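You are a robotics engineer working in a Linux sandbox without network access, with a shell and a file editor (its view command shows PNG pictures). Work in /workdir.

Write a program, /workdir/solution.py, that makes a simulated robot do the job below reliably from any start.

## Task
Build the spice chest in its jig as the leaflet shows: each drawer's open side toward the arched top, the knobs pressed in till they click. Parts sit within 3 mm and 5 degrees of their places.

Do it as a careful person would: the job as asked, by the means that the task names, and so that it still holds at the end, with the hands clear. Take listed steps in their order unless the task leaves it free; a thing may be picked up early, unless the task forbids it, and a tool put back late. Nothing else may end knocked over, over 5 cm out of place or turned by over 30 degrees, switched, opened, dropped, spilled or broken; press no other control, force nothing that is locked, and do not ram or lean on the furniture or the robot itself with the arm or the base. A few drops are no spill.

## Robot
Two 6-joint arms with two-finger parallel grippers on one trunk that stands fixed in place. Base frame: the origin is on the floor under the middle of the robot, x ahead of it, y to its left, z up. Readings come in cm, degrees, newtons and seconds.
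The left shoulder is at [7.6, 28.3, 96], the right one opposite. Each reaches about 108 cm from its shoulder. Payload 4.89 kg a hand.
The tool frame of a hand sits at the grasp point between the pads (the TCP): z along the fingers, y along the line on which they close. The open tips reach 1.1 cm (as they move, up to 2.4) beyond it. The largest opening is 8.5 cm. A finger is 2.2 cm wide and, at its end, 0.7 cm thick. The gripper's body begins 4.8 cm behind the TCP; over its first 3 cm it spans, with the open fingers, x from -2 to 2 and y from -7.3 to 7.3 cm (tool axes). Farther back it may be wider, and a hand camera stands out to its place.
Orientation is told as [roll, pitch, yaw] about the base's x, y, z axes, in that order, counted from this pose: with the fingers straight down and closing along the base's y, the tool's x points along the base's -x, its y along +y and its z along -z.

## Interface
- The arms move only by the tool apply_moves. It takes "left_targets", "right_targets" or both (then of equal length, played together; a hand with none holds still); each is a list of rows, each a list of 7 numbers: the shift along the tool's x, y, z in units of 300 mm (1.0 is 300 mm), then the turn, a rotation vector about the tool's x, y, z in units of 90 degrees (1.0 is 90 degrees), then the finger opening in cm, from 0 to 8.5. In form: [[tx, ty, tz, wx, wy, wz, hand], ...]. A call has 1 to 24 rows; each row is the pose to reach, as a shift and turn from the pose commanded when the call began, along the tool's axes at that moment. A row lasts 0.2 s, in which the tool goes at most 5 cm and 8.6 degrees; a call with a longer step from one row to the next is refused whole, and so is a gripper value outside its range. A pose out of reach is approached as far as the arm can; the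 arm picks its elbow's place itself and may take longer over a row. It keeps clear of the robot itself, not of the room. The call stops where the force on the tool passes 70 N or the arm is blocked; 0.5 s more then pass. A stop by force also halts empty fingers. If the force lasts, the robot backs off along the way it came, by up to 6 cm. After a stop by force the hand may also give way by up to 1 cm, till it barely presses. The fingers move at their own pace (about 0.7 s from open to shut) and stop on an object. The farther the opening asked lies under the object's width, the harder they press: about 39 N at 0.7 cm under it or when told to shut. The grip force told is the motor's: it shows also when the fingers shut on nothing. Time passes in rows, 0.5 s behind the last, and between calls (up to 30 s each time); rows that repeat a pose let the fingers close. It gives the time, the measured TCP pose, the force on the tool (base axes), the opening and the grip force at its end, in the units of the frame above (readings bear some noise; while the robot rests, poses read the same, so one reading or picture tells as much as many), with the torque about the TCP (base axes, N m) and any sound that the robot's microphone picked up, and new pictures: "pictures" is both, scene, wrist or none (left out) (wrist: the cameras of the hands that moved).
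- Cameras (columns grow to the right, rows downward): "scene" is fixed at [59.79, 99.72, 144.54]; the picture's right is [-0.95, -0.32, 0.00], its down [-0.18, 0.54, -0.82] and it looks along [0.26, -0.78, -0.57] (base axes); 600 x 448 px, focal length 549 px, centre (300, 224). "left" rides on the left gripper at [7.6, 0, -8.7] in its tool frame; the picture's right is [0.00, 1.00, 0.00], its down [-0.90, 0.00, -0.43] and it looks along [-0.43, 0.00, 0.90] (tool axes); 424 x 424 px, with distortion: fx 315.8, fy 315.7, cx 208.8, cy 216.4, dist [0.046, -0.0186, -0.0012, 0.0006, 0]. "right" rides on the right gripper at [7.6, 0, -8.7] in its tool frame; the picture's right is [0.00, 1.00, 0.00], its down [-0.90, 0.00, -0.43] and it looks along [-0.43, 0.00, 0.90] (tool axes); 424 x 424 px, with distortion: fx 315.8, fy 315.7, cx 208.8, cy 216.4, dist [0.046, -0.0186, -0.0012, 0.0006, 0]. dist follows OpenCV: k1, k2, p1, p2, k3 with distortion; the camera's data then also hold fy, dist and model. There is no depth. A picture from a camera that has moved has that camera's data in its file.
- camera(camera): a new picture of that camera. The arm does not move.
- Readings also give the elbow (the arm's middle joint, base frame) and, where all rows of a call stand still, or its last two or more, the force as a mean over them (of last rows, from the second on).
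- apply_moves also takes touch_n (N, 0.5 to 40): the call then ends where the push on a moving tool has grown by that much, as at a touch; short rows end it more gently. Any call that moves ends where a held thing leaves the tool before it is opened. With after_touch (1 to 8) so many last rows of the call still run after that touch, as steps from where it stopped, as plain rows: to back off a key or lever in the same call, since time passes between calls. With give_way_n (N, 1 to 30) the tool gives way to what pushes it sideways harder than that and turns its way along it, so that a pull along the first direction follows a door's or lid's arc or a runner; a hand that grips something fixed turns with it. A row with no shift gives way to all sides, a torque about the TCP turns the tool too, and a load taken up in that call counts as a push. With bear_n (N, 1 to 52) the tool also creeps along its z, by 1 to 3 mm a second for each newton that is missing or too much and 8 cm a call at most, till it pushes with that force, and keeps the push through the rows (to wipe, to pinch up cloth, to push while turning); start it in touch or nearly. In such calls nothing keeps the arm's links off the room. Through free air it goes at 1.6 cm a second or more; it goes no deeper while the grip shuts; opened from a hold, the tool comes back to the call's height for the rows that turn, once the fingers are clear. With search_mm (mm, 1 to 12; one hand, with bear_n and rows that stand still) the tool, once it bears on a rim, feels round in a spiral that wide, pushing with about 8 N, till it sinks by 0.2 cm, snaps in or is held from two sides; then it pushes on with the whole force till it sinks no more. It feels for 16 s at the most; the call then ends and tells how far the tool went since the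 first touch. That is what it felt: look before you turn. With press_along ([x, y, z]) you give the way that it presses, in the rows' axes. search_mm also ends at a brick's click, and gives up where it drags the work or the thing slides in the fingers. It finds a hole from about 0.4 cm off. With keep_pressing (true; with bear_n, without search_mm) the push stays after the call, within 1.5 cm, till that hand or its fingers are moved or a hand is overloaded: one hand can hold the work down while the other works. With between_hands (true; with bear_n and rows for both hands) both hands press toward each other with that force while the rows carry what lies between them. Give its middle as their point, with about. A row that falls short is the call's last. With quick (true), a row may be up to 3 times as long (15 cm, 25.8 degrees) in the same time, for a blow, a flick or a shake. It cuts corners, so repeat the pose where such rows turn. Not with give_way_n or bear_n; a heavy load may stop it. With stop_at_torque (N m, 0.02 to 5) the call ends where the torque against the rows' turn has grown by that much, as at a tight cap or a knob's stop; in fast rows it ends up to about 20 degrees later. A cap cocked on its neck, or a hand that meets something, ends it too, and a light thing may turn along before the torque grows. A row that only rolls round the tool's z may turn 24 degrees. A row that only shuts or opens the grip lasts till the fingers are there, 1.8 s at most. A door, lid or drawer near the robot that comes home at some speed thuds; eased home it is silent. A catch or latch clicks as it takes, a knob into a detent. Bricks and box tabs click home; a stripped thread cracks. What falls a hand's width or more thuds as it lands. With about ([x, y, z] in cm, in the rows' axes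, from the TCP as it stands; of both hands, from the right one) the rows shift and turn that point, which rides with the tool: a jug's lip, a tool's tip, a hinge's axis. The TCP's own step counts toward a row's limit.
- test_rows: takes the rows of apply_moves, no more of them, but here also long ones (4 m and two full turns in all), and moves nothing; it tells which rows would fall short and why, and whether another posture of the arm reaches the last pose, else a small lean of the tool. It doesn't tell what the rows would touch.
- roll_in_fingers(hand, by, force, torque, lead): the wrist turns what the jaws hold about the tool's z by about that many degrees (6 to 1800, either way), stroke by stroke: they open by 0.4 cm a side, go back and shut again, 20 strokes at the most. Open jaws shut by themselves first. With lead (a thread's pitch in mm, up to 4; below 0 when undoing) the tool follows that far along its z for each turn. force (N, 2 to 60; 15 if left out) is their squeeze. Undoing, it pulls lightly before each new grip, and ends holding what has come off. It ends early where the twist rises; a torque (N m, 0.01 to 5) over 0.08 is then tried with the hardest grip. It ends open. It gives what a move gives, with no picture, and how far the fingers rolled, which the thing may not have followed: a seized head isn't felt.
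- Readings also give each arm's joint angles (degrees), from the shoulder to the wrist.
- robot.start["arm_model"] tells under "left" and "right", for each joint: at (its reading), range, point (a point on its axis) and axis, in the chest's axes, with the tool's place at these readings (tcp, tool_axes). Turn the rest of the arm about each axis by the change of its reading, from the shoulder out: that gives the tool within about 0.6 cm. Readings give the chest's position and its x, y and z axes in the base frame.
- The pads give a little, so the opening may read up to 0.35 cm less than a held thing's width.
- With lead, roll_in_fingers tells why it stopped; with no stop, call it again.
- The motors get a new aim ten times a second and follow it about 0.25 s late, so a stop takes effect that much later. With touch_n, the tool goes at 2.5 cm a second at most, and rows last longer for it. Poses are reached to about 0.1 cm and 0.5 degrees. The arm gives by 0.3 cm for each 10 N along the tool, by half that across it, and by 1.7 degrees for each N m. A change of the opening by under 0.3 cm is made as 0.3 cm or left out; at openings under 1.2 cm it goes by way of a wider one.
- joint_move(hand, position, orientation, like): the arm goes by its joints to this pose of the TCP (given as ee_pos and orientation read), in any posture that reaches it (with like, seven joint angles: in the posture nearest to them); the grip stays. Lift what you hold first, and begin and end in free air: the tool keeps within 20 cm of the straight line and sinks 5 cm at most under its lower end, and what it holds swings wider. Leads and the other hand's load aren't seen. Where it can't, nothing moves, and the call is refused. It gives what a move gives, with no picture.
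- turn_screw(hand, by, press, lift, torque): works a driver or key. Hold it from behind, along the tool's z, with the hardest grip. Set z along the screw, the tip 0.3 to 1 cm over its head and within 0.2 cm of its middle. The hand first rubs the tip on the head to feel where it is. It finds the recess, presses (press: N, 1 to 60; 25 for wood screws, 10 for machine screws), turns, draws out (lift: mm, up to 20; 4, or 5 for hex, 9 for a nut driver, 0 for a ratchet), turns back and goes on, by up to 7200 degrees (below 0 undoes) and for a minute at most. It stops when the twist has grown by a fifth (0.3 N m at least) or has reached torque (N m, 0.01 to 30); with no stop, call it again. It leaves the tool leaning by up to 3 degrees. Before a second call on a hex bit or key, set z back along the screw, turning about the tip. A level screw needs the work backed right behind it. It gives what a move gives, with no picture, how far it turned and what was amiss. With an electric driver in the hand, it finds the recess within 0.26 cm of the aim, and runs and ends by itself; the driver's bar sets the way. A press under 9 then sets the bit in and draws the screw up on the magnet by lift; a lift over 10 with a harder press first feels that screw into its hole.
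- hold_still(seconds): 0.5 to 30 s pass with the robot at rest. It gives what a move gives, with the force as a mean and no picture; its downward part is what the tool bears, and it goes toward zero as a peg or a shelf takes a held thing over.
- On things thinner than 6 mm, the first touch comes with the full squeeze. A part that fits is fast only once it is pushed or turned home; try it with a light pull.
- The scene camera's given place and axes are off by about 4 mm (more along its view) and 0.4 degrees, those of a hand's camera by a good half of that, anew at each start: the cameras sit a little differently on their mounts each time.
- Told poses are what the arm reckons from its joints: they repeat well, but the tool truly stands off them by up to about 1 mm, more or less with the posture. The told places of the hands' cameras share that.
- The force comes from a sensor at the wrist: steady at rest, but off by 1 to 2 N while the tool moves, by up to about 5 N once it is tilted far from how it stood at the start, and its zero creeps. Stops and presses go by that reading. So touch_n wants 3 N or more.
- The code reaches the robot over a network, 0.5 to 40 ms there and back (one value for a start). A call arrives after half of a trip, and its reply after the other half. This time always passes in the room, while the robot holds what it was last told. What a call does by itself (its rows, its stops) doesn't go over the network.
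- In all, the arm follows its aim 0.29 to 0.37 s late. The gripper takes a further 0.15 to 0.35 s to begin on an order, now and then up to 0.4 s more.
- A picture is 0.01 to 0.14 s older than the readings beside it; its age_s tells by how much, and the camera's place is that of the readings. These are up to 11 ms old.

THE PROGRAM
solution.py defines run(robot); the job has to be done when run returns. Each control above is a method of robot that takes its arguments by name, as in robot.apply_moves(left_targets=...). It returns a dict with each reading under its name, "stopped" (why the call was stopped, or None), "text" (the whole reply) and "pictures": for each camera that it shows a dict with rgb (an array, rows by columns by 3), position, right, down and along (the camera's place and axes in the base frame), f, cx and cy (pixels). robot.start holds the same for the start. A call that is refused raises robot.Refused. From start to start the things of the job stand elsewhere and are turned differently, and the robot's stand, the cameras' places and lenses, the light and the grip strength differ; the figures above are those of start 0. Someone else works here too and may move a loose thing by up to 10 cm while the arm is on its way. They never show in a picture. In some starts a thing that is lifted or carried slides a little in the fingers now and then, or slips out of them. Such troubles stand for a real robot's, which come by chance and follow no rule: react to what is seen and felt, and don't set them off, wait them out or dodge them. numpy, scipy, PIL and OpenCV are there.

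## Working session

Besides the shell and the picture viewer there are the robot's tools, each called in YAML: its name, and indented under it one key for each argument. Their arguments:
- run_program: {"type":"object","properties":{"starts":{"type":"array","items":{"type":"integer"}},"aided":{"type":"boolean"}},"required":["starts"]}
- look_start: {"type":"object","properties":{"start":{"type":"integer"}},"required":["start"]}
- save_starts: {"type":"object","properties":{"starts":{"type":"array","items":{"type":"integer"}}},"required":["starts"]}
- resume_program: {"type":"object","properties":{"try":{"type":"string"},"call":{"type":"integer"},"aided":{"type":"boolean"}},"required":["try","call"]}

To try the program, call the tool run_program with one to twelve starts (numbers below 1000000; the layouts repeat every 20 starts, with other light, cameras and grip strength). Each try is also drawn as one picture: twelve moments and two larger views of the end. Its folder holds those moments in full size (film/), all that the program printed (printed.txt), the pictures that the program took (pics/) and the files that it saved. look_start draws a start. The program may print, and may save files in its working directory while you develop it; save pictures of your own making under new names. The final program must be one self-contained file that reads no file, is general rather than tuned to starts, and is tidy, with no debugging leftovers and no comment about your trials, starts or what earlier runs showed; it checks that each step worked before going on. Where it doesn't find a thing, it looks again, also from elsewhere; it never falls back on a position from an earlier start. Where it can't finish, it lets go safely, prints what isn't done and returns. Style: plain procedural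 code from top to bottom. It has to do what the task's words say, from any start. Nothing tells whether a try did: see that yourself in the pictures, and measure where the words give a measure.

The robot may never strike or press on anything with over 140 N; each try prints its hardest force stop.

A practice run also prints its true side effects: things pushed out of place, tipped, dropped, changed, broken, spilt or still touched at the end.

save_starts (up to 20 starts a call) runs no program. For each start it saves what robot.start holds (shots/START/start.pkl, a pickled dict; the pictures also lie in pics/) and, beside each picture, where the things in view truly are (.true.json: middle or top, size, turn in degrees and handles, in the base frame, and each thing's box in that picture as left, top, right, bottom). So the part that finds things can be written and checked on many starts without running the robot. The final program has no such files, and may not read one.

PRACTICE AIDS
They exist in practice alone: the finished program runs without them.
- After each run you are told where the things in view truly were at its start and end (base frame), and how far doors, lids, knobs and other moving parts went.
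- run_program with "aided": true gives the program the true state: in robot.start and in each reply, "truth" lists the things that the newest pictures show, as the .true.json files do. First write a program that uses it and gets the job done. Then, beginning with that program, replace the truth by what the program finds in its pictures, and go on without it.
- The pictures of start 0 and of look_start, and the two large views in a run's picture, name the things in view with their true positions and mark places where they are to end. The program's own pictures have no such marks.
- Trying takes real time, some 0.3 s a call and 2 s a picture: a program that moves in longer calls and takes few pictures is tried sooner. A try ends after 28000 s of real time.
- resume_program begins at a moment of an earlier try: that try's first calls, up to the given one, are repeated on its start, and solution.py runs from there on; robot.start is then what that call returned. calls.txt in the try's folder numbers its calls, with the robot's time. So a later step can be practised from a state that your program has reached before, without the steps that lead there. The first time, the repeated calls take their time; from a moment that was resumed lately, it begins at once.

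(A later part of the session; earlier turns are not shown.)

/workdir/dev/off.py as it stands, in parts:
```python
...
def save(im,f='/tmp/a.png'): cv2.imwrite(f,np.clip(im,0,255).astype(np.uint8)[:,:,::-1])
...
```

run_program:
  starts: [303,306,307,308,309,310]

```text
start 303: the program ran to its end; ended at 1142 s after 523 calls; force stops 0; side effects: chest knob1 is still touched; picture: runs/051_start303/film.png
truly, at the start (base frame, cm): divider middle [71.1, 26.7, 78.4], turned -74.0 degrees; side board middle [74.8, 27.8, 78.7], turned -74.0 degrees; divider middle [78.6, 28.9, 78.4], turned 106.0 degrees; side board middle [82.3, 30.0, 78.7], turned 106.0 degrees; end board middle [86.1, 31.1, 78.4], turned -74.0 degrees; notched shelf board middle [89.8, 32.1, 78.4], turned -74.0 degrees; end board middle [93.6, 33.2, 78.4], turned 106.0 degrees; spice drawer middle [68.0, -42.8, 77.6], turned 46.0 degrees; spice drawer middle [89.4, -20.0, 77.6], turned 82.0 degrees; spice drawer middle [69.6, -8.8, 77.6], turned 19.0 degrees; spice drawer middle [89.7, -48.3, 77.6], turned 86.0 degrees; spice drawer middle [108.7, -26.0, 77.6], turned -122.0 degrees; spice drawer middle [81.9, -47.3, 77.6], turned 85.0 degrees; turned knob middle [92.8, -38.0, 75.0], turned 140.0 degrees; turned knob middle [62.3, -23.7, 75.6], turned 34.0 degrees; turned knob middle [89.5, -32.5, 75.0], turned 149.0 degrees
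truly, at the end (base frame, cm): divider middle [85.0, -2.9, 79.9], turned 0.0 degrees; side board middle [85.0, -10.7, 79.5], turned 0.0 degrees; divider middle [85.0, 4.8, 79.9], turned 180.0 degrees; side board middle [85.0, 12.6, 79.5], turned 180.0 degrees; end board middle [79.2, 0.9, 79.9], turned -90.0 degrees; notched shelf board middle [85.0, 0.9, 79.9], turned -90.0 degrees; end board middle [90.8, 0.9, 79.9], turned 90.0 degrees; spice drawer middle [87.9, -6.7, 79.9], turned -90.0 degrees; spice drawer middle [82.2, -6.8, 79.9], turned -90.0 degrees; spice drawer middle [87.9, 1.0, 79.9], turned -90.0 degrees; spice drawer middle [82.1, 1.0, 79.9], turned -90.0 degrees; spice drawer middle [87.8, 8.6, 79.9], turned -90.0 degrees; spice drawer middle [82.1, 8.6, 79.9], turned -90.0 degrees; turned knob middle [87.8, 8.6, 84.4], turned -161.0 degrees; turned knob middle [82.2, -6.8, 84.2], turned 52.0 degrees; turned knob middle [89.5, -32.5, 75.0], turned 149.0 degrees

start 306: the program ran to its end; ended at 1202 s after 530 calls; force stops 0; side effects: chest knob4 is still touched; picture: runs/051_start306/film.png
truly, at the start (base frame, cm): divider middle [70.7, 43.1, 78.4], turned -94.0 degrees; side board middle [74.6, 42.8, 78.7], turned -94.0 degrees; divider middle [78.4, 42.5, 78.4], turned 86.0 degrees; side board middle [82.3, 42.2, 78.7], turned 86.0 degrees; end board middle [86.2, 41.9, 78.4], turned -94.0 degrees; notched shelf board middle [90.1, 41.6, 78.4], turned -94.0 degrees; end board middle [94.0, 41.3, 78.4], turned 86.0 degrees; spice drawer middle [70.3, -5.3, 77.6], turned -22.0 degrees; spice drawer middle [80.6, -46.1, 77.6], turned 64.0 degrees; spice drawer middle [84.9, -19.0, 77.6], turned -179.0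 degrees; spice drawer middle [97.4, -22.3, 77.6], turned -86.0 degrees; spice drawer middle [71.5, -41.1, 77.6], turned 94.0 degrees; spice drawer middle [103.0, -34.6, 77.6], turned 50.0 degrees; turned knob middle [73.9, -32.4, 75.0], turned -14.0 degrees; turned knob middle [87.4, -11.7, 74.8], turned -98.0 degrees; turned knob middle [66.5, -31.7, 75.0], turned 85.0 degrees
truly, at the end (base frame, cm): divider middle [85.0, 9.8, 79.9], turned -180.0 degrees; side board middle [85.0, 17.6, 79.5], turned -180.0 degrees; divider middle [85.0, 2.1, 79.9], turned 0.0 degrees; side board middle [85.0, -5.7, 79.5], turned 0.0 degrees; end board middle [79.2, 5.9, 79.9], turned -90.0 degrees; notched shelf board middle [85.0, 5.9, 79.9], turned -90.0 degrees; end board middle [90.8, 6.0, 79.9], turned 90.0 degrees; spice drawer middle [82.2, 13.6, 79.9], turned -90.0 degrees; spice drawer middle [82.2, 5.9, 79.9], turned -90.0 degrees; spice drawer middle [87.9, -1.7, 79.9], turned -90.0 degrees; spice drawer middle [87.8, 5.9, 79.9], turned -90.0 degrees; spice drawer middle [82.1, -1.7, 79.9], turned -90.0 degrees; spice drawer middle [87.9, 13.6, 79.9], turned -90.0 degrees; turned knob middle [82.2, 13.6, 84.2], turned 17.0 degrees; turned knob middle [87.9, -1.7, 84.2], turned -164.0 degrees; turned knob middle [84.9, -24.3, 75.0], turned -111.0 degrees

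start 307: the program ran to its end; ended at 1211 s after 548 calls; force stops 0; side effects: chest knob4 is still touched; picture: runs/051_start307/film.png
truly, at the start (base frame, cm): divider middle [75.9, 37.5, 78.4], turned -95.0 degrees; side board middle [79.8, 37.2, 78.7], turned -95.0 degrees; divider middle [83.7, 36.8, 78.4], turned 85.0 degrees; side board middle [87.6, 36.5, 78.7], turned 85.0 degrees; end board middle [91.5, 36.2, 78.4], turned -95.0 degrees; notched shelf board middle [95.4, 35.9, 78.4], turned -95.0 degrees; end board middle [99.3, 35.6, 78.4], turned 85.0 degrees; spice drawer middle [79.4, -12.9, 77.6], turned 178.0 degrees; spice drawer middle [78.1, -44.9, 77.6], turned 31.0 degrees; spice drawer middle [88.4, -25.3, 77.6], turned 52.0 degrees; spice drawer middle [96.8, -14.0, 77.6], turned -59.0 degrees; spice drawer middle [88.1, -34.8, 77.6], turned 154.0 degrees; spice drawer middle [106.8, -32.3, 77.6], turned -19.0 degrees; turned knob middle [66.3, -36.8, 75.0], turned 57.0 degrees; turned knob middle [68.2, -28.6, 75.0], turned 71.0 degrees; turned knob middle [62.4, -30.7, 75.0], turned 61.0 degrees
truly, at the end (base frame, cm): divider middle [84.9, 9.8, 79.9], turned 180.0 degrees; side board middle [85.0, 17.6, 79.5], turned 180.0 degrees; divider middle [84.9, 2.1, 79.9], turned 0.0 degrees; side board middle [84.9, -5.7, 79.5], turned 0.0 degrees; end board middle [79.1, 5.9, 79.9], turned -90.0 degrees; notched shelf board middle [84.9, 5.9, 79.9], turned -90.0 degrees; end board middle [90.7, 5.9, 79.9], turned 90.0 degrees; spice drawer middle [82.1, 5.9, 79.9], turned -90.0 degrees; spice drawer middle [87.7, 6.0, 79.9], turned -90.0 degrees; spice drawer middle [82.1, -1.7, 79.9], turned -90.0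 degrees; spice drawer middle [87.8, 13.6, 79.9], turned -90.0 degrees; spice drawer middle [87.7, -1.8, 79.9], turned -90.0 degrees; spice drawer middle [82.1, 13.6, 79.9], turned -90.0 degrees; turned knob middle [82.1, 13.6, 84.2], turned -148.0 degrees; turned knob middle [68.2, -28.6, 75.0], turned 71.0 degrees; turned knob middle [82.1, 5.9, 84.2], turned -151.0 degrees

start 308: the program ran to its end; ended at 1094 s after 439 calls; force stops 0; side effects: none; picture: runs/051_start308/film.png
truly, at the start (base frame, cm): divider middle [66.2, 37.4, 78.4], turned -67.0 degrees; side board middle [69.8, 38.9, 78.7], turned -67.0 degrees; divider middle [73.4, 40.4, 78.4], turned 113.0 degrees; side board middle [77.0, 41.9, 78.7], turned 113.0 degrees; end board middle [80.6, 43.4, 78.4], turned -67.0 degrees; notched shelf board middle [84.2, 44.9, 78.4], turned -67.0 degrees; end board middle [87.8, 46.4, 78.4], turned 113.0 degrees; spice drawer middle [79.5, -9.1, 77.6], turned 112.0 degrees; spice drawer middle [75.1, -41.4, 77.6], turned -41.0 degrees; spice drawer middle [96.6, -38.6, 77.6], turned 22.0 degrees; spice drawer middle [92.1, -17.4, 77.6], turned -160.0 degrees; spice drawer middle [104.7, -18.6, 77.6], turned 13.0 degrees; spice drawer middle [101.7, -28.8, 77.6], turned -130.0 degrees; turned knob middle [62.2, 8.5, 75.0], turned -116.0 degrees; turned knob middle [72.0, -18.5, 74.8], turned 69.0 degrees; turned knob middle [84.8, -39.3, 75.0], turned 126.0 degrees
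truly, at the end (base frame, cm): divider middle [85.0, 7.1, 79.9], turned 0.0 degrees; side board middle [85.0, -0.7, 79.5], turned 0.0 degrees; divider middle [84.9, 14.8, 79.9], turned -180.0 degrees; side board middle [84.9, 22.6, 79.5], turned -180.0 degrees; end board middle [79.2, 10.9, 79.9], turned -90.0 degrees; notched shelf board middle [85.0, 10.9, 79.9], turned -90.0 degrees; end board middle [90.8, 10.9, 79.9], turned 90.0 degrees; spice drawer middle [82.1, 18.6, 79.9], turned -89.0 degrees; spice drawer middle [82.2, 10.9, 79.9], turned -90.0 degrees; spice drawer middle [67.1, -28.1, 77.6], turned 180.0 degrees; spice drawer middle [82.1, 3.2, 79.9], turned -90.0 degrees; spice drawer middle [87.8, 10.9, 79.9], turned -89.0 degrees; spice drawer middle [87.9, 3.2, 79.9], turned -90.0 degrees; turned knob middle [62.2, 8.5, 75.0], turned -116.0 degrees; turned knob middle [72.0, -18.5, 74.8], turned 69.0 degrees; turned knob middle [84.8, -39.3, 75.0], turned 126.0 degrees

start 309: the program ran to its end; ended at 1186 s after 558 calls; force stops 0; side effects: none; picture: runs/051_start309/film.png
truly, at the start (base frame, cm): divider middle [65.9, 43.9, 78.4], turned -102.0 degrees; side board middle [69.7, 43.0, 78.7], turned -102.0 degrees; divider middle [73.5, 42.2, 78.4], turned 78.0 degrees; side board middle [77.3, 41.3, 78.7], turned 78.0 degrees; end board middle [81.1, 40.5, 78.4], turned -102.0 degrees; notched shelf board middle [84.9, 39.7, 78.4], turned -102.0 degrees; end board middle [88.7, 38.8, 78.4], turned 78.0 degrees; spice drawer middle [65.1, -5.2, 77.6], turned 179.0 degrees; spice drawer middle [105.6, -42.1, 77.6], turned 165.0 degrees; spice drawer middle [92.2, -25.9, 77.6], turned -175.0 degrees;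 spice drawer middle [103.0, -26.6, 77.6], turned -73.0 degrees; spice drawer middle [76.9, -39.3, 77.6], turned -28.0 degrees; spice drawer middle [88.9, -43.7, 77.6], turned -147.0 degrees; turned knob middle [75.4, -26.2, 75.0], turned -27.0 degrees; turned knob middle [100.8, -17.5, 75.0], turned 142.0 degrees; turned knob middle [70.9, 6.3, 74.8], turned -29.0 degrees
truly, at the end (base frame, cm): divider middle [85.0, 9.8, 79.9], turned 180.0 degrees; side board middle [85.1, 17.6, 79.5], turned -180.0 degrees; divider middle [85.0, 2.1, 79.9], turned 0.0 degrees; side board middle [85.1, -5.7, 79.5], turned 0.0 degrees; end board middle [79.3, 6.0, 79.9], turned -90.0 degrees; notched shelf board middle [85.1, 5.9, 79.9], turned -90.0 degrees; end board middle [90.9, 5.9, 79.9], turned 90.0 degrees; spice drawer middle [87.9, 13.6, 79.9], turned -90.0 degrees; spice drawer middle [82.2, 13.6, 79.9], turned -90.0 degrees; spice drawer middle [82.3, -1.7, 79.9], turned -90.0 degrees; spice drawer middle [88.0, 5.9, 79.9], turned -90.0 degrees; spice drawer middle [82.2, 5.9, 79.9], turned -90.0 degrees; spice drawer middle [87.9, -1.8, 79.9], turned -90.0 degrees; turned knob middle [75.4, -26.2, 75.0], turned -27.0 degrees; turned knob middle [87.9, -1.8, 84.2], turned -128.0 degrees; turned knob middle [82.2, 5.9, 84.2], turned 49.0 degrees

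start 310: the program ran to its end; ended at 1257 s after 574 calls; force stops 0; side effects: chest knob1 is still touched; picture: runs/051_start310/film.png
truly, at the start (base frame, cm): divider middle [76.1, 49.7, 78.4], turned -79.0 degrees; side board middle [79.9, 50.5, 78.7], turned -79.0 degrees; divider middle [83.7, 51.2, 78.4], turned 101.0 degrees; side board middle [87.6, 51.9, 78.7], turned 101.0 degrees; end board middle [91.4, 52.7, 78.4], turned -79.0 degrees; notched shelf board middle [95.2, 53.4, 78.4], turned -79.0 degrees; end board middle [99.1, 54.2, 78.4], turned 101.0 degrees; spice drawer middle [69.3, -1.1, 77.6], turned -20.0 degrees; spice drawer middle [74.3, -27.4, 77.6], turned -133.0 degrees; spice drawer middle [81.4, -38.3, 77.6], turned -126.0 degrees; spice drawer middle [89.8, -9.5, 77.6], turned 154.0 degrees; spice drawer middle [87.7, -19.8, 77.6], turned -38.0 degrees; spice drawer middle [103.0, -21.0, 77.6], turned -56.0 degrees; turned knob middle [82.3, -9.2, 75.0], turned -174.0 degrees; turned knob middle [62.2, 12.4, 75.0], turned -161.0 degrees; turned knob middle [99.1, -30.0, 75.0], turned 1.0 degrees
truly, at the end (base frame, cm): divider middle [85.0, 19.9, 79.9], turned 0.0 degrees; side board middle [85.0, 4.3, 79.5], turned 0.0 degrees; divider middle [85.0, 12.2, 79.9], turned -180.0 degrees; side board middle [85.0, 27.7, 79.5], turned 180.0 degrees; end board middle [79.2, 16.0, 79.9], turned -90.0 degrees; notched shelf board middle [85.0, 16.0, 79.9], turned -90.0 degrees; end board middle [90.8, 16.0, 79.9], turned 90.0 degrees; spice drawer middle [87.9, 23.7, 79.9], turned -90.0 degrees; spice drawer middle [87.9, 16.0, 79.9], turned -90.0 degrees; spice drawer middle [82.2, 8.3, 79.9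], turned -90.0 degrees; spice drawer middle [82.2, 23.7, 79.9], turned -91.0 degrees; spice drawer middle [87.9, 8.3, 79.9], turned -90.0 degrees; spice drawer middle [82.2, 16.0, 79.9], turned -90.0 degrees; turned knob middle [82.3, -9.4, 77.4], turned -113.0 degrees; turned knob middle [82.2, 16.0, 84.2], turned 164.0 degrees; turned knob middle [82.2, 8.3, 84.2], turned -91.0 degrees
```

```bash
cd /workdir/runs; for d in 051_*; do echo "== $d $(cat $d/printed.txt)"; grep -E "TROUBLE|OFF|TEXT|DOUBT|NO WAY|NO LOOK|CRASH|LOST|carry [A-Za-z]+ (0|-)" $d/log.txt | cut -c1-170 | head -14; done
```

```text
== 051_start303 
667s p118 TROUBLE the drawer is not where it was None
1060s p174 OFF right [-0.26 -0.03  0.02] [-0.06  0.23  0.1 ] (-15.10 49.70 0.00 71.40 132.80 68.60 -60.50)
1118s p179 OFF left [-0.22 -0.12  0.01] [-0.2 -0.4 -0.1] (-26.50 -4.80 0.00 109.90 105.60 90.00 -26.40)
1142s p183 CRASH _Watchdog()
== 051_start306 
1202s p183 CRASH _Watchdog()
== 051_start307 
960s p160 OFF right [-0.22  0.04  0.14] [0.05 0.33 0.19] (-0.50 31.10 0.00 93.40 109.00 93.20 -11.10)
1185s p183 OFF left [-0.17  0.03 -0.19] [ 0.01 -0.    0.01] (29.80 70.10 0.00 40.10 137.30 97.50 14.20)
1211s p188 CRASH _Watchdog()
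== 051_start308 
24s p5 TROUBLE the jig and the rack were not found None
50s p10 TROUBLE the jig and the rack were not found None
76s p15 TROUBLE the jig and the rack were not found None
640s p94 carry divider -0.14 False ([67 35 91] [88  7 93]) 41 4.18 68
1094s p161 CRASH _Watchdog()
== 051_start309 
1186s p195 CRASH _Watchdog()
== 051_start310 
1059s p171 OFF left [ 0.   -0.14  0.33] [-0.2  0.4 -0.2] (-26.20 -4.20 0.00 108.70 104.30 90.40 -25.90)
1257s p192 CRASH _Watchdog()
```

```bash
cd /workdir/dev; ls; grep -n survey ../runs/051_start308/log.txt 2>/dev/null | head -20; ls ../runs | tail -8; grep -n "def find_jig_and_rack" -A70 p*.py | head -130
```

```text
base0.py
cmp.py
collect.py
data.py
dbg.py
drop.py
ex1.py
ex10.py
ex11.py
ex2.py
ex3.py
ex4.py
ex5.py
ex6.py
ex7.py
ex8.py
ex9.py
final.py
final_a.py
jy.pkl
lg.sh
m1.py
m2.py
mk.sh
mont.py
none.py
off.py
old
ov2.py
over.py
p1_core.py
p2_vision.py
p3_fit.py
p4_parts.py
p5_plan.py
p6_survey.py
p6b_loose.py
p6c_fallen.py
p7_holds.py
p8_steps.py
p9_run.py
pstat.py
rep.py
res.py
safe.py
show.py
sim.py
stop.py
sum.sh
surv.py
1:6s p2 survey 0.64 [83.5 45.5] -156.00 0.29 [66.75 36.  ] 24.00
2:12s p3 survey 0.64 [83.5 45.5] -156.00 0.29 [104.     7.25] -14.00
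3:18s p4 survey 0.51 [84.5  11.25] 0.00 0.56 [76.5 42. ] 22.00
4:24s p5 survey 0.50 [84.5  11.25] 0.00 0.55 [76.25 42.25] 22.00
6:32s p7 survey 0.59 [84.5  11.25] 0.00 0.52 [76.25 42.  ] 22.00
7:38s p8 survey 0.58 [84.5  11.25] 0.00 0.52 [76.25 42.  ] 22.00
8:44s p9 survey 0.58 [84.5  11.25] 0.00 0.58 [76.5 42. ] 22.00
9:50s p10 survey 0.57 [84.5  11.25] 0.00 0.57 [76.25 42.25] 22.00
11:58s p12 survey 0.58 [84.5  11.25] 0.00 0.51 [76.25 42.  ] 22.00
12:64s p13 survey 0.57 [83.75 45.25] -156.00 0.29 [66.75 36.  ] 24.00
13:71s p14 survey 0.57 [84.5  11.25] 0.00 0.58 [76.5 42. ] 22.00
14:76s p15 survey 0.56 [84.5  11.25] 0.00 0.57 [76.25 42.25] 22.00
16:84s p17 survey 0.65 [84.5  11.25] 0.00 0.55 [76.5 42. ] 22.00
281:275s p37 CHECKPOINT survey
049_start305
050_start303
051_start303
051_start306
051_start307
051_start308
051_start309
051_start310
p6_survey.py:96:def find_jig_and_rack():
p6_survey.py-97-    """Looks over the bench from above till both show."""
p6_survey.py-98-    views = []
p6_survey.py-99-    for y, yaw in ((8, -15), (38, 0), (-12, -30), (55, 10), (22, 30)):
p6_survey.py-100-        view = look_at("left", (85.0, y, 78.0), 46.0, (yaw,), (25, 35, 45))
p6_survey.py-101-        views += [view] if view else []
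p6_survey.py-102-        if len(views) < 2:
p6_survey.py-103-            continue
p6_survey.py-104-        jig_score, jig = best_match(level_map(views, "back", BENCH + BACK_TOP), back_pattern, 19.0, range(-180, 180, 4))
p6_survey.py-105-        rack_score, rack = match_rack(views, jig)
p6_survey.py-106-        dbg("survey", jig_score, jig[:2, 3], heading(jig), rack_score, rack[:2, 3], heading(rack))  #DBG
p6_survey.py-107-        if jig_score > 0.6 and rack_score > 0.35:
p6_survey.py-108-            return views, lifted(jig, BENCH + BACK_TOP), rack
p6_survey.py-109-    raise Trouble("the jig and the rack were not found")
p6_survey.py-110-
p6_survey.py-111-
p6_survey.py-112-def find_leaflet(views, jig):
p6_survey.py-113-    """Finds the white sheet that leans back behind the jig, and books the room that it takes up."""
p6_survey.py-114-    lean, white = shift(z=1.3) @ turn(Y, -60.0), (0.2, 0.3, 0.5)
p6_survey.py-115-    edges = rim(carry(lean, oblong(0, 29.6, -20.8, 20.8, 0)), lean[:3, 2], white, white, 1.0)
p6_survey.py-116-    sheet = {"kind": "leaflet", "edges": edges, "boxes": [], "spread": spread(1.5, 1.5, 0.3, 0.1, 0.5, 3.0)}
p6_survey.py-117-    poses = [lifted(jig, -BACK_TOP) @ shift(20, y) @ turn(Z, yaw) for y in range(-18, 19, 6) for yaw in range(-15, 16, 2)]
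p6_survey.py-118-    search(views, sheet, [], poses, (8 * jig[:3, 0], 3 * jig[:3, 1]), 0.5)
p6_survey.py-119-    fit(views, [sheet], (6, 4, 3, 2), loose=1.0)
p6_survey.py-120-    dbg("leaflet", (inverse(jig) @ sheet["pose"])[:3, 3], heading(sheet["pose"]), sheet["score"])  #DBG
p6_survey.py-121-    if sheet["score"] < 0.65:
p6_survey.py-122-        return False
p6_survey.py-123-    S["fixtures"]["leaflet"] = box((-1.6, -21.5, -9.0), (30.2, 21.5, 0.3), sheet["pose"] @ lean)
p6_survey.py-124-    S["fixtures"]["stand"] = box((-0.5, -21.5, 0), (24.0, 21.5, 1.5), sheet["pose"])
p6_survey.py-125-    return True
p6_survey.py-126-
p6_survey.py-127-
p6_survey.py-128-def calibrate(hand, back, views):
p6_survey.py-129-    """Learns how a hand's camera truly sits, from the back board seen with the wrist turned several ways."""
p6_survey.py-130-    middle = back["pose"][:3, 3]
p6_survey.py-131-    toward = bearing(hand, middle)
p6_survey.py-132-    for turned, distance in ((-85, 28), (-30, 24), (25, 30), (85, 28)):
p6_survey.py-133-        view = look_at(hand, middle, distance, (toward + turned,), (25, 35, 45, 55), (0, 20 * np.sign(-turned), 35 * np.sign(-turned)))
p6_survey.py-134-        views += [view] if view else []
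p6_survey.py-135-    fit(views, [back], (12, 10, 8, 6, 5, 4, 3, 2, 2, 1.5), mounts=tuple(sorted({view["name"] for view in views})))
p6_survey.py-136-    dbg("calibrate", hand, len(views), back["pose"][:3, 3], rotvec(back["pose"]), back["score"], S["mount"][hand][:3, 3], rotvec(S["mount"][hand]))  #DBG
p6_survey.py-137-    return back["score"] > 0.8
p6_survey.py-138-
p6_survey.py-139-
p6_survey.py-140-def stand_boards(views, rack):
p6_survey.py-141-    """Fits the boards to the rack's pictures, each with its slots toward the side that fits better."""
p6_survey.py-142-    boards = [board(kind, rack @ shift((slot - 3) * RACK_PITCH, 0, RACK_FLOOR + BOARDS[kind][2]) @ turn(Z, 90))
p6_survey.py-143-              for slot, kind in enumerate(RACK_ORDER)]
p6_survey.py-144-    base = {"pose": rack, "boxes": [RACK]}
p6_survey.py-145-    for yaws, far, grain in (((-3, -1.5, 0, 1.5, 3), 1.2, 0.18), ((-0.7, 0, 0.7), 0.27, 0.09)):
p6_survey.py-146-        for part in boards:
p6_survey.py-147-            poses = [part["pose"] @ turn(Z, yaw + flip) for yaw in yaws for flip in (0, 180)]
p6_survey.py-148-            search(views, part, [base] + [other for other in boards if other is not part], poses,
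p6_survey.py-149-                   (0.75 * far * rack[:3, 0], far * rack[:3, 1]), grain)
p6_survey.py-150-    fit(views, boards, (3, 2, 1.5), [base])
p6_survey.py-151-    dbg("boards", np.array([b["score"] for b in boards]))  #DBG
p6_survey.py-152-    return boards
p6_survey.py-153-
p6_survey.py-154-
p6_survey.py-155-def survey():
p6_survey.py-156-    S["fixtures"].update(bench=box((59.5, -130, 0), (200, 130, BENCH)), unseen=box((59.5, -130, 0), (200, 130, BENCH + 11)),
p6_survey.py-157-                         leaflet=box((0, -130, -60), (32, 130, 0), shift(96, 0, BENCH) @ turn(Y, -60)))
p6_survey.py-158-    views, jig, rack = find_jig_and_rack()
p6_survey.py-159-    back = back_board(jig)
p6_survey.py-160-    back["spread"] = spread(1.0, 1.0, 0.001, 0.02, 0.02, 3.0)
p6_survey.py-161-    fit(views, [back], (8, 6, 4, 3), loose=3.0)
p6_survey.py-162-    S["fixtures"]["unseen"] = box((59.5, -130, 0), (200, 130, BENCH + 9))
p6_survey.py-163-    fronts = []
p6_survey.py-164-    for y in (0, 12, -12):
p6_survey.py-165-        front = look_at("left", carry(back["pose"], (24, y, 8)), 52.0, (0, -20), (48,))
p6_survey.py-166-        fronts += [front] if front else []
```

```bash
cd /workdir/dev; grep -h " survey [0-9]" ../runs/0[2-5]*/log.txt | awk '{print $4, $0}' | sort -n | awk '{$1="";print}' | head -50; grep -n "def best_match" -B2 -A40 p6_survey.py; sed -n 1,60p p6_survey.py
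```

```text
 25s p5 survey 0.31 [84.25 5.75] 4.00 0.50 [84.5 37.75] -4.00
 12s p3 survey 0.32 [84.25 5.75] 4.00 0.67 [84.5 38. ] -4.00
 19s p4 survey 0.32 [84.25 5.75] 4.00 0.58 [84.5 37.75] -4.00
 6s p2 survey 0.32 [84.25 5.75] 4.00 0.67 [84.5 38. ] -4.00
 24s p5 survey 0.50 [84.5 11.25] 0.00 0.55 [76.25 42.25] 22.00
 18s p4 survey 0.51 [84.5 11.25] 0.00 0.56 [76.5 42. ] 22.00
 76s p15 survey 0.56 [84.5 11.25] 0.00 0.57 [76.25 42.25] 22.00
 50s p10 survey 0.57 [84.5 11.25] 0.00 0.57 [76.25 42.25] 22.00
 64s p13 survey 0.57 [83.75 45.25] -156.00 0.29 [66.75 36. ] 24.00
 71s p14 survey 0.57 [84.5 11.25] 0.00 0.58 [76.5 42. ] 22.00
 38s p8 survey 0.58 [84.5 11.25] 0.00 0.52 [76.25 42. ] 22.00
 44s p9 survey 0.58 [84.5 11.25] 0.00 0.58 [76.5 42. ] 22.00
 58s p12 survey 0.58 [84.5 11.25] 0.00 0.51 [76.25 42. ] 22.00
 32s p7 survey 0.59 [84.5 11.25] 0.00 0.52 [76.25 42. ] 22.00
 12s p3 survey 0.64 [83.5 45.5] -156.00 0.29 [104. 7.25] -14.00
 6s p2 survey 0.64 [83.5 45.5] -156.00 0.29 [66.75 36. ] 24.00
 84s p17 survey 0.65 [84.5 11.25] 0.00 0.55 [76.5 42. ] 22.00
 6s p2 survey 0.74 [84.75 1.25] 0.00 0.63 [81. 36.75] 26.00
 6s p2 survey 0.74 [85. -4.] 0.00 0.51 [76.75 23.25] 28.00
 6s p2 survey 0.79 [85. -3.75] 0.00 0.63 [76.75 23.25] 28.00
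 5s p2 survey 0.82 [84.75 -4.25] 0.00 0.72 [81.5 31.75] -8.00
 6s p2 survey 0.82 [84.75 -4.25] 0.00 0.80 [77.75 31.75] 8.00
 6s p2 survey 0.82 [85. -3.5] 0.00 0.65 [77.75 32.25] 8.00
 5s p2 survey 0.84 [84.5 -4.25] 0.00 0.75 [81.25 31.5 ] -8.00
 5s p2 survey 0.84 [84.75 -3.25] 0.00 0.68 [76.75 23.5 ] 28.00
 6s p2 survey 0.84 [84.75 -3.5 ] 0.00 0.59 [77.5 32. ] 8.00
 6s p2 survey 0.85 [84.75 -3.75] 0.00 0.71 [77.75 31.75] 8.00
 6s p2 survey 0.85 [84.75 -3.75] 0.00 0.74 [76.75 23.25] 28.00
 6s p2 survey 0.87 [84.75 6. ] 0.00 0.72 [87.25 36.5 ] -4.00
 6s p2 survey 0.89 [84.75 5.5 ] 0.00 0.54 [87.25 37.5 ] 16.00
 8s p2 survey 0.89 [84.75 0.5 ] 0.00 0.71 [82. 29.5] 18.00
 8s p2 survey 0.89 [84.75 0.5 ] 0.00 0.74 [82. 29.75] 16.00
 6s p2 survey 0.90 [84.75 0.75] 0.00 0.72 [82.25 29.5 ] 16.00
 6s p2 survey 0.90 [84.75 10.75] 0.00 0.64 [77. 41.5] 22.00
 6s p2 survey 0.90 [85. 6.25] 0.00 0.66 [88.5 39.75] -10.00
 6s p2 survey 0.90 [85. 1.] 0.00 0.71 [82.5 34.75] 10.00
 5s p2 survey 0.91 [84.5 1. ] 0.00 0.68 [81.75 30. ] 16.00
 5s p2 survey 0.91 [84.75 0.75] 0.00 0.75 [82.5 34.25] 12.00
 6s p2 survey 0.91 [84.5 0.75] 0.00 0.73 [81.75 30. ] 16.00
 6s p2 survey 0.91 [84.75 0.5 ] 0.00 0.70 [81.25 36.25] 28.00
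 6s p2 survey 0.91 [84.75 1. ] 0.00 0.75 [81.25 36.5 ] 28.00
 6s p2 survey 0.91 [84.75 1. ] 0.00 0.75 [81.25 36.75] 28.00
 6s p2 survey 0.91 [84.75 1. ] 0.00 0.75 [81.25 36.75] 28.00
 6s p2 survey 0.91 [84.75 5.5 ] 0.00 0.74 [87.5 36.25] -4.00
 6s p2 survey 0.91 [84.75 11. ] 0.00 0.69 [76.75 41.75] 22.00
 6s p2 survey 0.91 [85. 16.25] 0.00 0.42 [79.75 46.75] 22.00
 6s p2 survey 0.91 [85. 6.] 0.00 0.61 [87.25 38. ] 16.00
 8s p2 survey 0.91 [85. 1.] 0.00 0.66 [82.5 29.75] 16.00
 8s p2 survey 0.91 [85.25 1. ] 0.00 0.73 [82.5 30. ] 16.00
 6s p2 survey 0.92 [84.75 1.25] 0.00 0.70 [81.25 37. ] 28.00
60-
61-
62:def best_match(level, pattern, reach, yaws):
63-    """The place and turn at which a pattern (a function of x and y) agrees best with a level map."""
64-    steps = np.arange(-reach, reach + 0.01, MAP_STEP)
65-    grid = np.stack(np.meshgrid(steps, steps, indexing="ij"), -1)
66-    best = (-1.0, None)
67-    for yaw in yaws:
68-        local = grid @ turn(Z, yaw)[:2, :2]
69-        kernel = pattern(local[..., 0], local[..., 1]).astype(np.float32)
70-        _, score, _, (j, i) = cv2.minMaxLoc(cv2.filter2D(level, -1, kernel / np.abs(kernel).sum(), borderType=cv2.BORDER_CONSTANT))
71-        if score > best[0]:
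72-            best = score, shift(MAP_X[0] + i * MAP_STEP, MAP_Y[0] + j * MAP_STEP) @ turn(Z, yaw)
73-    return best
74-
75-
76-def back_pattern(x, y):
77-    inside = ((np.abs(x) < 7.9) & (np.abs(y) < 12.95)) | (((x - 7.9) / 4.2) ** 2 + (y / 8.0) ** 2 < 1)
78-    return np.where(inside, 1.0, -2.0 * ((np.abs(x - 1) < 11.5) & (np.abs(y) < 15.0)))
79-
80-
81-def rack_pattern(x, y):
82-    pattern = np.zeros_like(x)
83-    for slot, kind in enumerate(RACK_ORDER):
84-        off, beyond = np.abs(x - (slot - 3) * RACK_PITCH), np.abs(y) - BOARDS[kind][0]
85-        pattern += np.where((off < 0.5) & (beyond < 0), 1.0, -0.4 * ((off < RACK_PITCH / 2) & (beyond < 3)))
86-    return pattern
87-
88-
89-def match_rack(views, jig):
90-    level = level_map(views, "side", BENCH + RACK_FLOOR + 7.4)
91-    level[np.linalg.norm(map_points(0)[..., :2] - jig[:2, 3], axis=2) < 14] = 0
92-    score, rack = best_match(level, rack_pattern, 20.0, range(-180, 180, 2))
93-    return score, lifted(rack, BENCH)
94-
95-
96-def find_jig_and_rack():
97-    """Looks over the bench from above till both show."""
98-    views = []
99-    for y, yaw in ((8, -15), (38, 0), (-12, -30), (55, 10), (22, 30)):
100-        view = look_at("left", (85.0, y, 78.0), 46.0, (yaw,), (25, 35, 45))
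101-        views += [view] if view else []
102-        if len(views) < 2:
# ---------------------------------------------------------------- finding the jig, the rack and the leaflet

BENCH = 74.0
MAP_STEP, MAP_X, MAP_Y = 0.25, (54.0, 122.0), (-72.0, 76.0)


def map_points(height):
    xs, ys = np.arange(*MAP_X, MAP_STEP), np.arange(*MAP_Y, MAP_STEP)
    return np.stack([*np.meshgrid(xs, ys, indexing="ij"), np.zeros((len(xs), len(ys))) + height], -1)


def visible(view, points, screens=()):
    pixels = project(view, points)
    camera = camera_pose(view)
    inside = np.all((pixels > 2) & (pixels < np.array(view["rgb"].shape[1::-1]) - 3), -1)
    inside &= (points - camera[:3, 3]) @ camera[:3, 2] > 2.0
    inside[inside] = ~hidden(camera[:3, 3], points[inside], [*view["blockers"], *screens], 0.15)
    return inside, pixels


def tints(view):
    """The picture's colours as multiples of the bench top's colour, which is the commonest one on the bench."""
    if "tints" not in view:
        rgb = cv2.GaussianBlur(view["rgb"], (0, 0), 0.7) + 4.0
        coarse = cv2.blur(rgb, (4, 4))[::4, ::4].reshape(-1, 3)
        rows, columns = np.mgrid[0:rgb.shape[0]:4, 0:rgb.shape[1]:4]
        spots = on_level(view, np.c_[columns.ravel(), rows.ravel()], BENCH)
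        coarse = coarse[(spots[:, 0] > 60) & (spots[:, 0] < 104) & (coarse[:, 1] > 75) & (coarse[:, 0] < 1.25 * coarse[:, 1])]
        hues = np.log(coarse[:, ::2] / coarse[:, 1:2])
        for hue in hues[::40]:
            alike = np.linalg.norm(hues - hue, axis=1) < 0.03
            if alike.sum() > S["bench"][view["name"]][0]:
                S["bench"][view["name"]] = alike.sum(), np.median(coarse[alike], 0)
        view["tints"] = rgb / S["bench"][view["name"]][1]
    return view["tints"]


def shows(view, kind):
    """Where the picture has the colour of this kind of thing."""
    red, green, blue = np.moveaxis(tints(view), 2, 0)
    if kind == "drawer":
        light = red > min(1.27, 235 / S["bench"][view["name"]][1][0])
        return (light | (red > 1.12 * blue)) & (red < 1.23 * green) & (green < 1.3 * blue)
    if kind == "knob":
        return (green < 0.64) & (red > 1.23 * green) & (red < 1.56 * green)
    glaring = (view["rgb"][..., 0] > 250) & (green < 0.92) & (green > 1.3 * blue)
    if kind == "block":
        return (green > 0.6) & (green > 1.18 * blue) & (red < 1.45 * green) & ~glaring
    return (red > 1.55 * green) & (red > 0.6) | glaring


def level_map(views, kind, height, screens=()):
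    """1 where all pictures that see a spot of a level plane show the kind's colour there, else -1; 0 where unseen."""
    points = map_points(height)
    level = np.full(points.shape[:2], 2.0, np.float32)
    for view in views:
        seen, pixels = visible(view, points, screens)
        level[seen] = np.minimum(level[seen], 2 * sample(shows(view, kind).astype(np.float32), pixels[seen]) - 1)
    return level * (level < 2)
```

```bash
cd /workdir/dev; ls ../runs/051_start308/pics | head -30; cat p9_run.py
```

```text
000_left.json
000_left.png
000_right.json
000_right.png
000_scene.json
000_scene.png
002_left.json
002_left.png
005_left.json
005_left.png
008_left.json
008_left.png
011_left.json
011_left.png
014_left.json
014_left.png
017_left.json
017_left.png
019_left.json
019_left.png
022_left.json
022_left.png
025_left.json
025_left.png
028_left.json
028_left.png
031_left.json
031_left.png
033_left.json
033_left.png


# ---------------------------------------------------------------- mishaps

def find_in_place(views, kind):
    """Notes a part that has dropped into a free place of the chest, or has got stuck on its way down there."""
    due, places = open_places()
    for place in places * (due == kind):
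        part = against_chest(kind, lifted(S["back"]["pose"] @ place, CHEST_HEIGHT * (kind not in ("side", "knob"))))
        part["place"] = place
        top, proud = measure_seated(part, views)
        if top is not None and part["score"] > 0.72 and (proud < entry_of(kind) - 0.5 or kind not in BOARDS) and missing(kind):
            S["things"].append(part)
            return note_placed(part, place)


def seek(part):
    """Looks round the spot where a part was last known to be, and then farther afield, till it shows."""
    kind, wanted, views = part["kind"], missing(part["kind"]), []
    middle = hull_of(part)[0][:3, 3] * (1, 1, 0) + (BENCH + 3.0) * Z
    for distances in [(34, 40)] * 3 + [(46, 52)] * 3:
        view = look_closely(middle, lambda sight: 2 * abs(sight[2] - 0.85), views, [], distances)
        views += [view] if view else []
        if view and len(views) >= 3:
            find_in_place(views[-4:], kind)
            update(views[-4:])
            if missing(kind) >= max(wanted, 1) and kind != "knob":
                find_fallen(views[-4:], kind, part["pose"])
            if missing(kind) < max(wanted, 1):
                break
    else:
        if kind in BOARDS:
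            raise Trouble(f"the {kind} board is not to be seen")
        look_over([kind])
    dbg("seek", kind, missing(kind) < wanted, len(views))  #DBG
    S["lost"] = [other for other in S["lost"] if other is not part]


def recover():
    """After a mishap: finds out whether a part is still in the fingers, and gets the hands clear."""
    for hand in OTHER:
        part, rise = S["held"][hand], 6.0 * (S["command"][hand][2, 3] < BENCH + 20)
        if part is not None:
            play(hand, [S["command"][hand]] * 5)
            if opening(hand) < 0.5:
                dbg("LOST", part["kind"], opening(hand), tool_pose(hand)[:3, 3], part["pose"][:3, 3])  #DBG
                S["held"][hand] = None
                lose(part)
            else:
                middle, half = hull_of(part)
                rise = BENCH + BACK_TOP + CHEST_HEIGHT + 2.0 - middle[2, 3] + np.abs(middle[2, :3]) @ half
                if abs(opening(hand) - part["width"]) > 0.45 or S["mishaps"] % 3 == 0:
                    part["bound for"] = None
        if rise > 0:
            settle(hand, line(S["command"][hand], drawn_back(hand, S["command"][hand], rise), 1.0), touch_n=25.0)


def set_down_here(hand):
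    """Lowers the held part straight down till it rests on something, and lets go."""
    tool = S["command"][hand]
    play(hand, line(tool, lifted(tool, BENCH + 1.0 - tool[2, 3]), 0.5), touch_n=4.0)
    let_go(hand)


# ---------------------------------------------------------------- the job

TIME_LIMIT = 5000.0


def next_step():
    """Does the next thing that is to be done. Returns whether the chest is finished."""
    hand = next((hand for hand in OTHER if S["held"][hand] is not None), None)
    unsure = [part for part in S["placed"].values() if not part["sure"]]
    kind, places = open_places()
    if hand and S["held"][hand]["bound for"] is None:
        put_aside(hand)
    elif hand:
        set_in(hand)
    elif S["lost"]:
        seek(S["lost"][0])
    elif unsure:
        make_sure(unsure[0])
    elif not places:
        return True
    elif not loose(kind):
        look_over([kind])
        if not loose(kind):
            raise Trouble(f"no {kind} is to be seen")
    elif kind in BOARDS:
        fetch_board(kind, places)
    else:
        fetch(kind, places)
    return False


def get_ready():
    """Finds the jig, the boards and the loose things."""
    S["things"] = []
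    survey()
    travel("left", rest_pose("left"))
    look_over(["block", "drawer"])
    del S["fixtures"]["unseen"]
    checkpoint("survey")  #DBG
    return True


def look_at_chest():
    """Goes over the finished chest once more; a part that does not show in its place is made sure of again."""
    views, chest = chest_views(carry(S["back"]["pose"], (0, 0, CHEST_HEIGHT))), list(S["placed"].values())
    fit(views, [S["back"], *chest], (4, 3, 2, 1.5), loose=0.8)
    for part in chest:
        dbg("FINAL", part["kind"], part["score"], part["seen"])  #DBG
        part["sure"] = shows_in_place(part)
    return True


def rest_arms():
    for hand in OTHER:
        travel(hand, rest_pose(hand))
    return True


def keep_at(step):
    """Repeats the step till it says that it is done, and goes at it afresh after each mishap."""
    upset, last = False, "the work makes no headway"
    for _ in range(200):
        if S["mishaps"] > 14 or S["reading"]["time"] > TIME_LIMIT:
            break
        try:
            if upset:
                recover()
            upset = False
            if step():
                return
        except (Trouble, S["robot"].Refused) as trouble:
            dbg("TROUBLE", trouble, S["reading"]["stopped"])  #DBG
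            upset, last = True, str(trouble)
            S["mishaps"] += 1
    raise Trouble(last)


def give_up():
    """Sets down whatever is held, gets the hands clear and tells what is not done."""
    for hand in OTHER:
        for way_out in (put_aside, set_down_here) if S["held"][hand] else ():
            with contextlib.suppress(Trouble, S["robot"].Refused):
                if S["held"][hand]:
                    S["held"][hand]["passed"] = 3
                    way_out(hand)
    with contextlib.suppress(Trouble, S["robot"].Refused):
        rest_arms()
    done = [part["kind"] for part in S["placed"].values() if part["sure"]]
    for kind in dict(STEPS):
        count = KIT.get(kind, RACK_ORDER.count(kind))
        if done.count(kind) < count:
            print(f"Not in place: {count - done.count(kind)} of {count} ({kind}).")


def run(robot):
    begin(robot)
    try:
        for step in (get_ready, next_step, look_at_chest, next_step, rest_arms):
            keep_at(step)
        print("The spice chest is built.")
        dbg("DONE")  #DBG
    except (Trouble, robot.Refused) as trouble:
        print(f"The spice chest is not finished: {trouble}.")
        give_up()
        dbg("GAVE UP", trouble)  #DBG
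```

```bash
cd /workdir/dev; grep -l "survey 0.3" ../runs/*/log.txt; python3 - <<'E'
from PIL import Image
import glob
fs=['000_scene','002_left','005_left','008_left','011_left','014_left']
ims=[Image.open(f'../runs/051_start308/pics/{f}.png').convert('RGB').resize((424,424)) for f in fs]
m=Image.new('RGB',(424*3,424*2))
for i,im in enumerate(ims): m.paste(im,((i%3)*424,(i//3)*424))
m.save('/tmp/m.png')
E
cat rep.py | head -60
```

```text
../runs/025_start64/log.txt
exec(open('/workdir/dev/sim.py').read())
def dbg(*a):
    def f(x):
        if isinstance(x,(float,np.floating)): return f'{x:.2f}'
        if isinstance(x,(list,tuple)): return '('+' '.join(map(f,x))+')'
        return str(x)
    if not QUIET[0]: print(*map(f,a))
QUIET=[False]
def state(r,s,name):
    S.clear(); S.update(phantoms=[],lost=[],views=[],mishaps=0,dice=np.random.default_rng(0)); S.update(pickle.load(open(f'/workdir/runs/{r}_start{s}/state_{name}.pkl','rb')))
def vw(r,s,n): return load(f'/workdir/runs/{r}_start{s}/v{n:03d}.pkl')
def crop(v,bodies,pt,half=45,sc=4):
    im=draw(v,bodies,sc); c=423-project(v,np.array([pt]))[0]; x,y=np.clip(c,half,424-half).astype(int)
    return im[(y-half)*sc:(y+half)*sc,(x-half)*sc:(x+half)*sc]
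def pose_reading(v):
    r={}
    for h in OTHER:
        T=v['p']['tools'][h]; r[h+'_ee_pos']=T[:3,3]; r[h+'_orientation']=Rotation.from_matrix((T@DOWN)[:3,:3]).as_euler('xyz',degrees=True); r[h+'_grip_width']=v['p']['open'][h]
        S['command'][h]=T; S['grip'][h]=v['p']['open'][h]
    S['reading']=r
def held_from(v,kind,hand,against):
    T=v['p']['tools'][hand]
    p=min([p for k,p in v['p']['things'] if k==kind],key=lambda p:np.linalg.norm(p[:3,3]-T[:3,3]))
    part=make(kind,p,against); part['grasp']=inverse(p)@T; S['held'][hand]=part; return part
```

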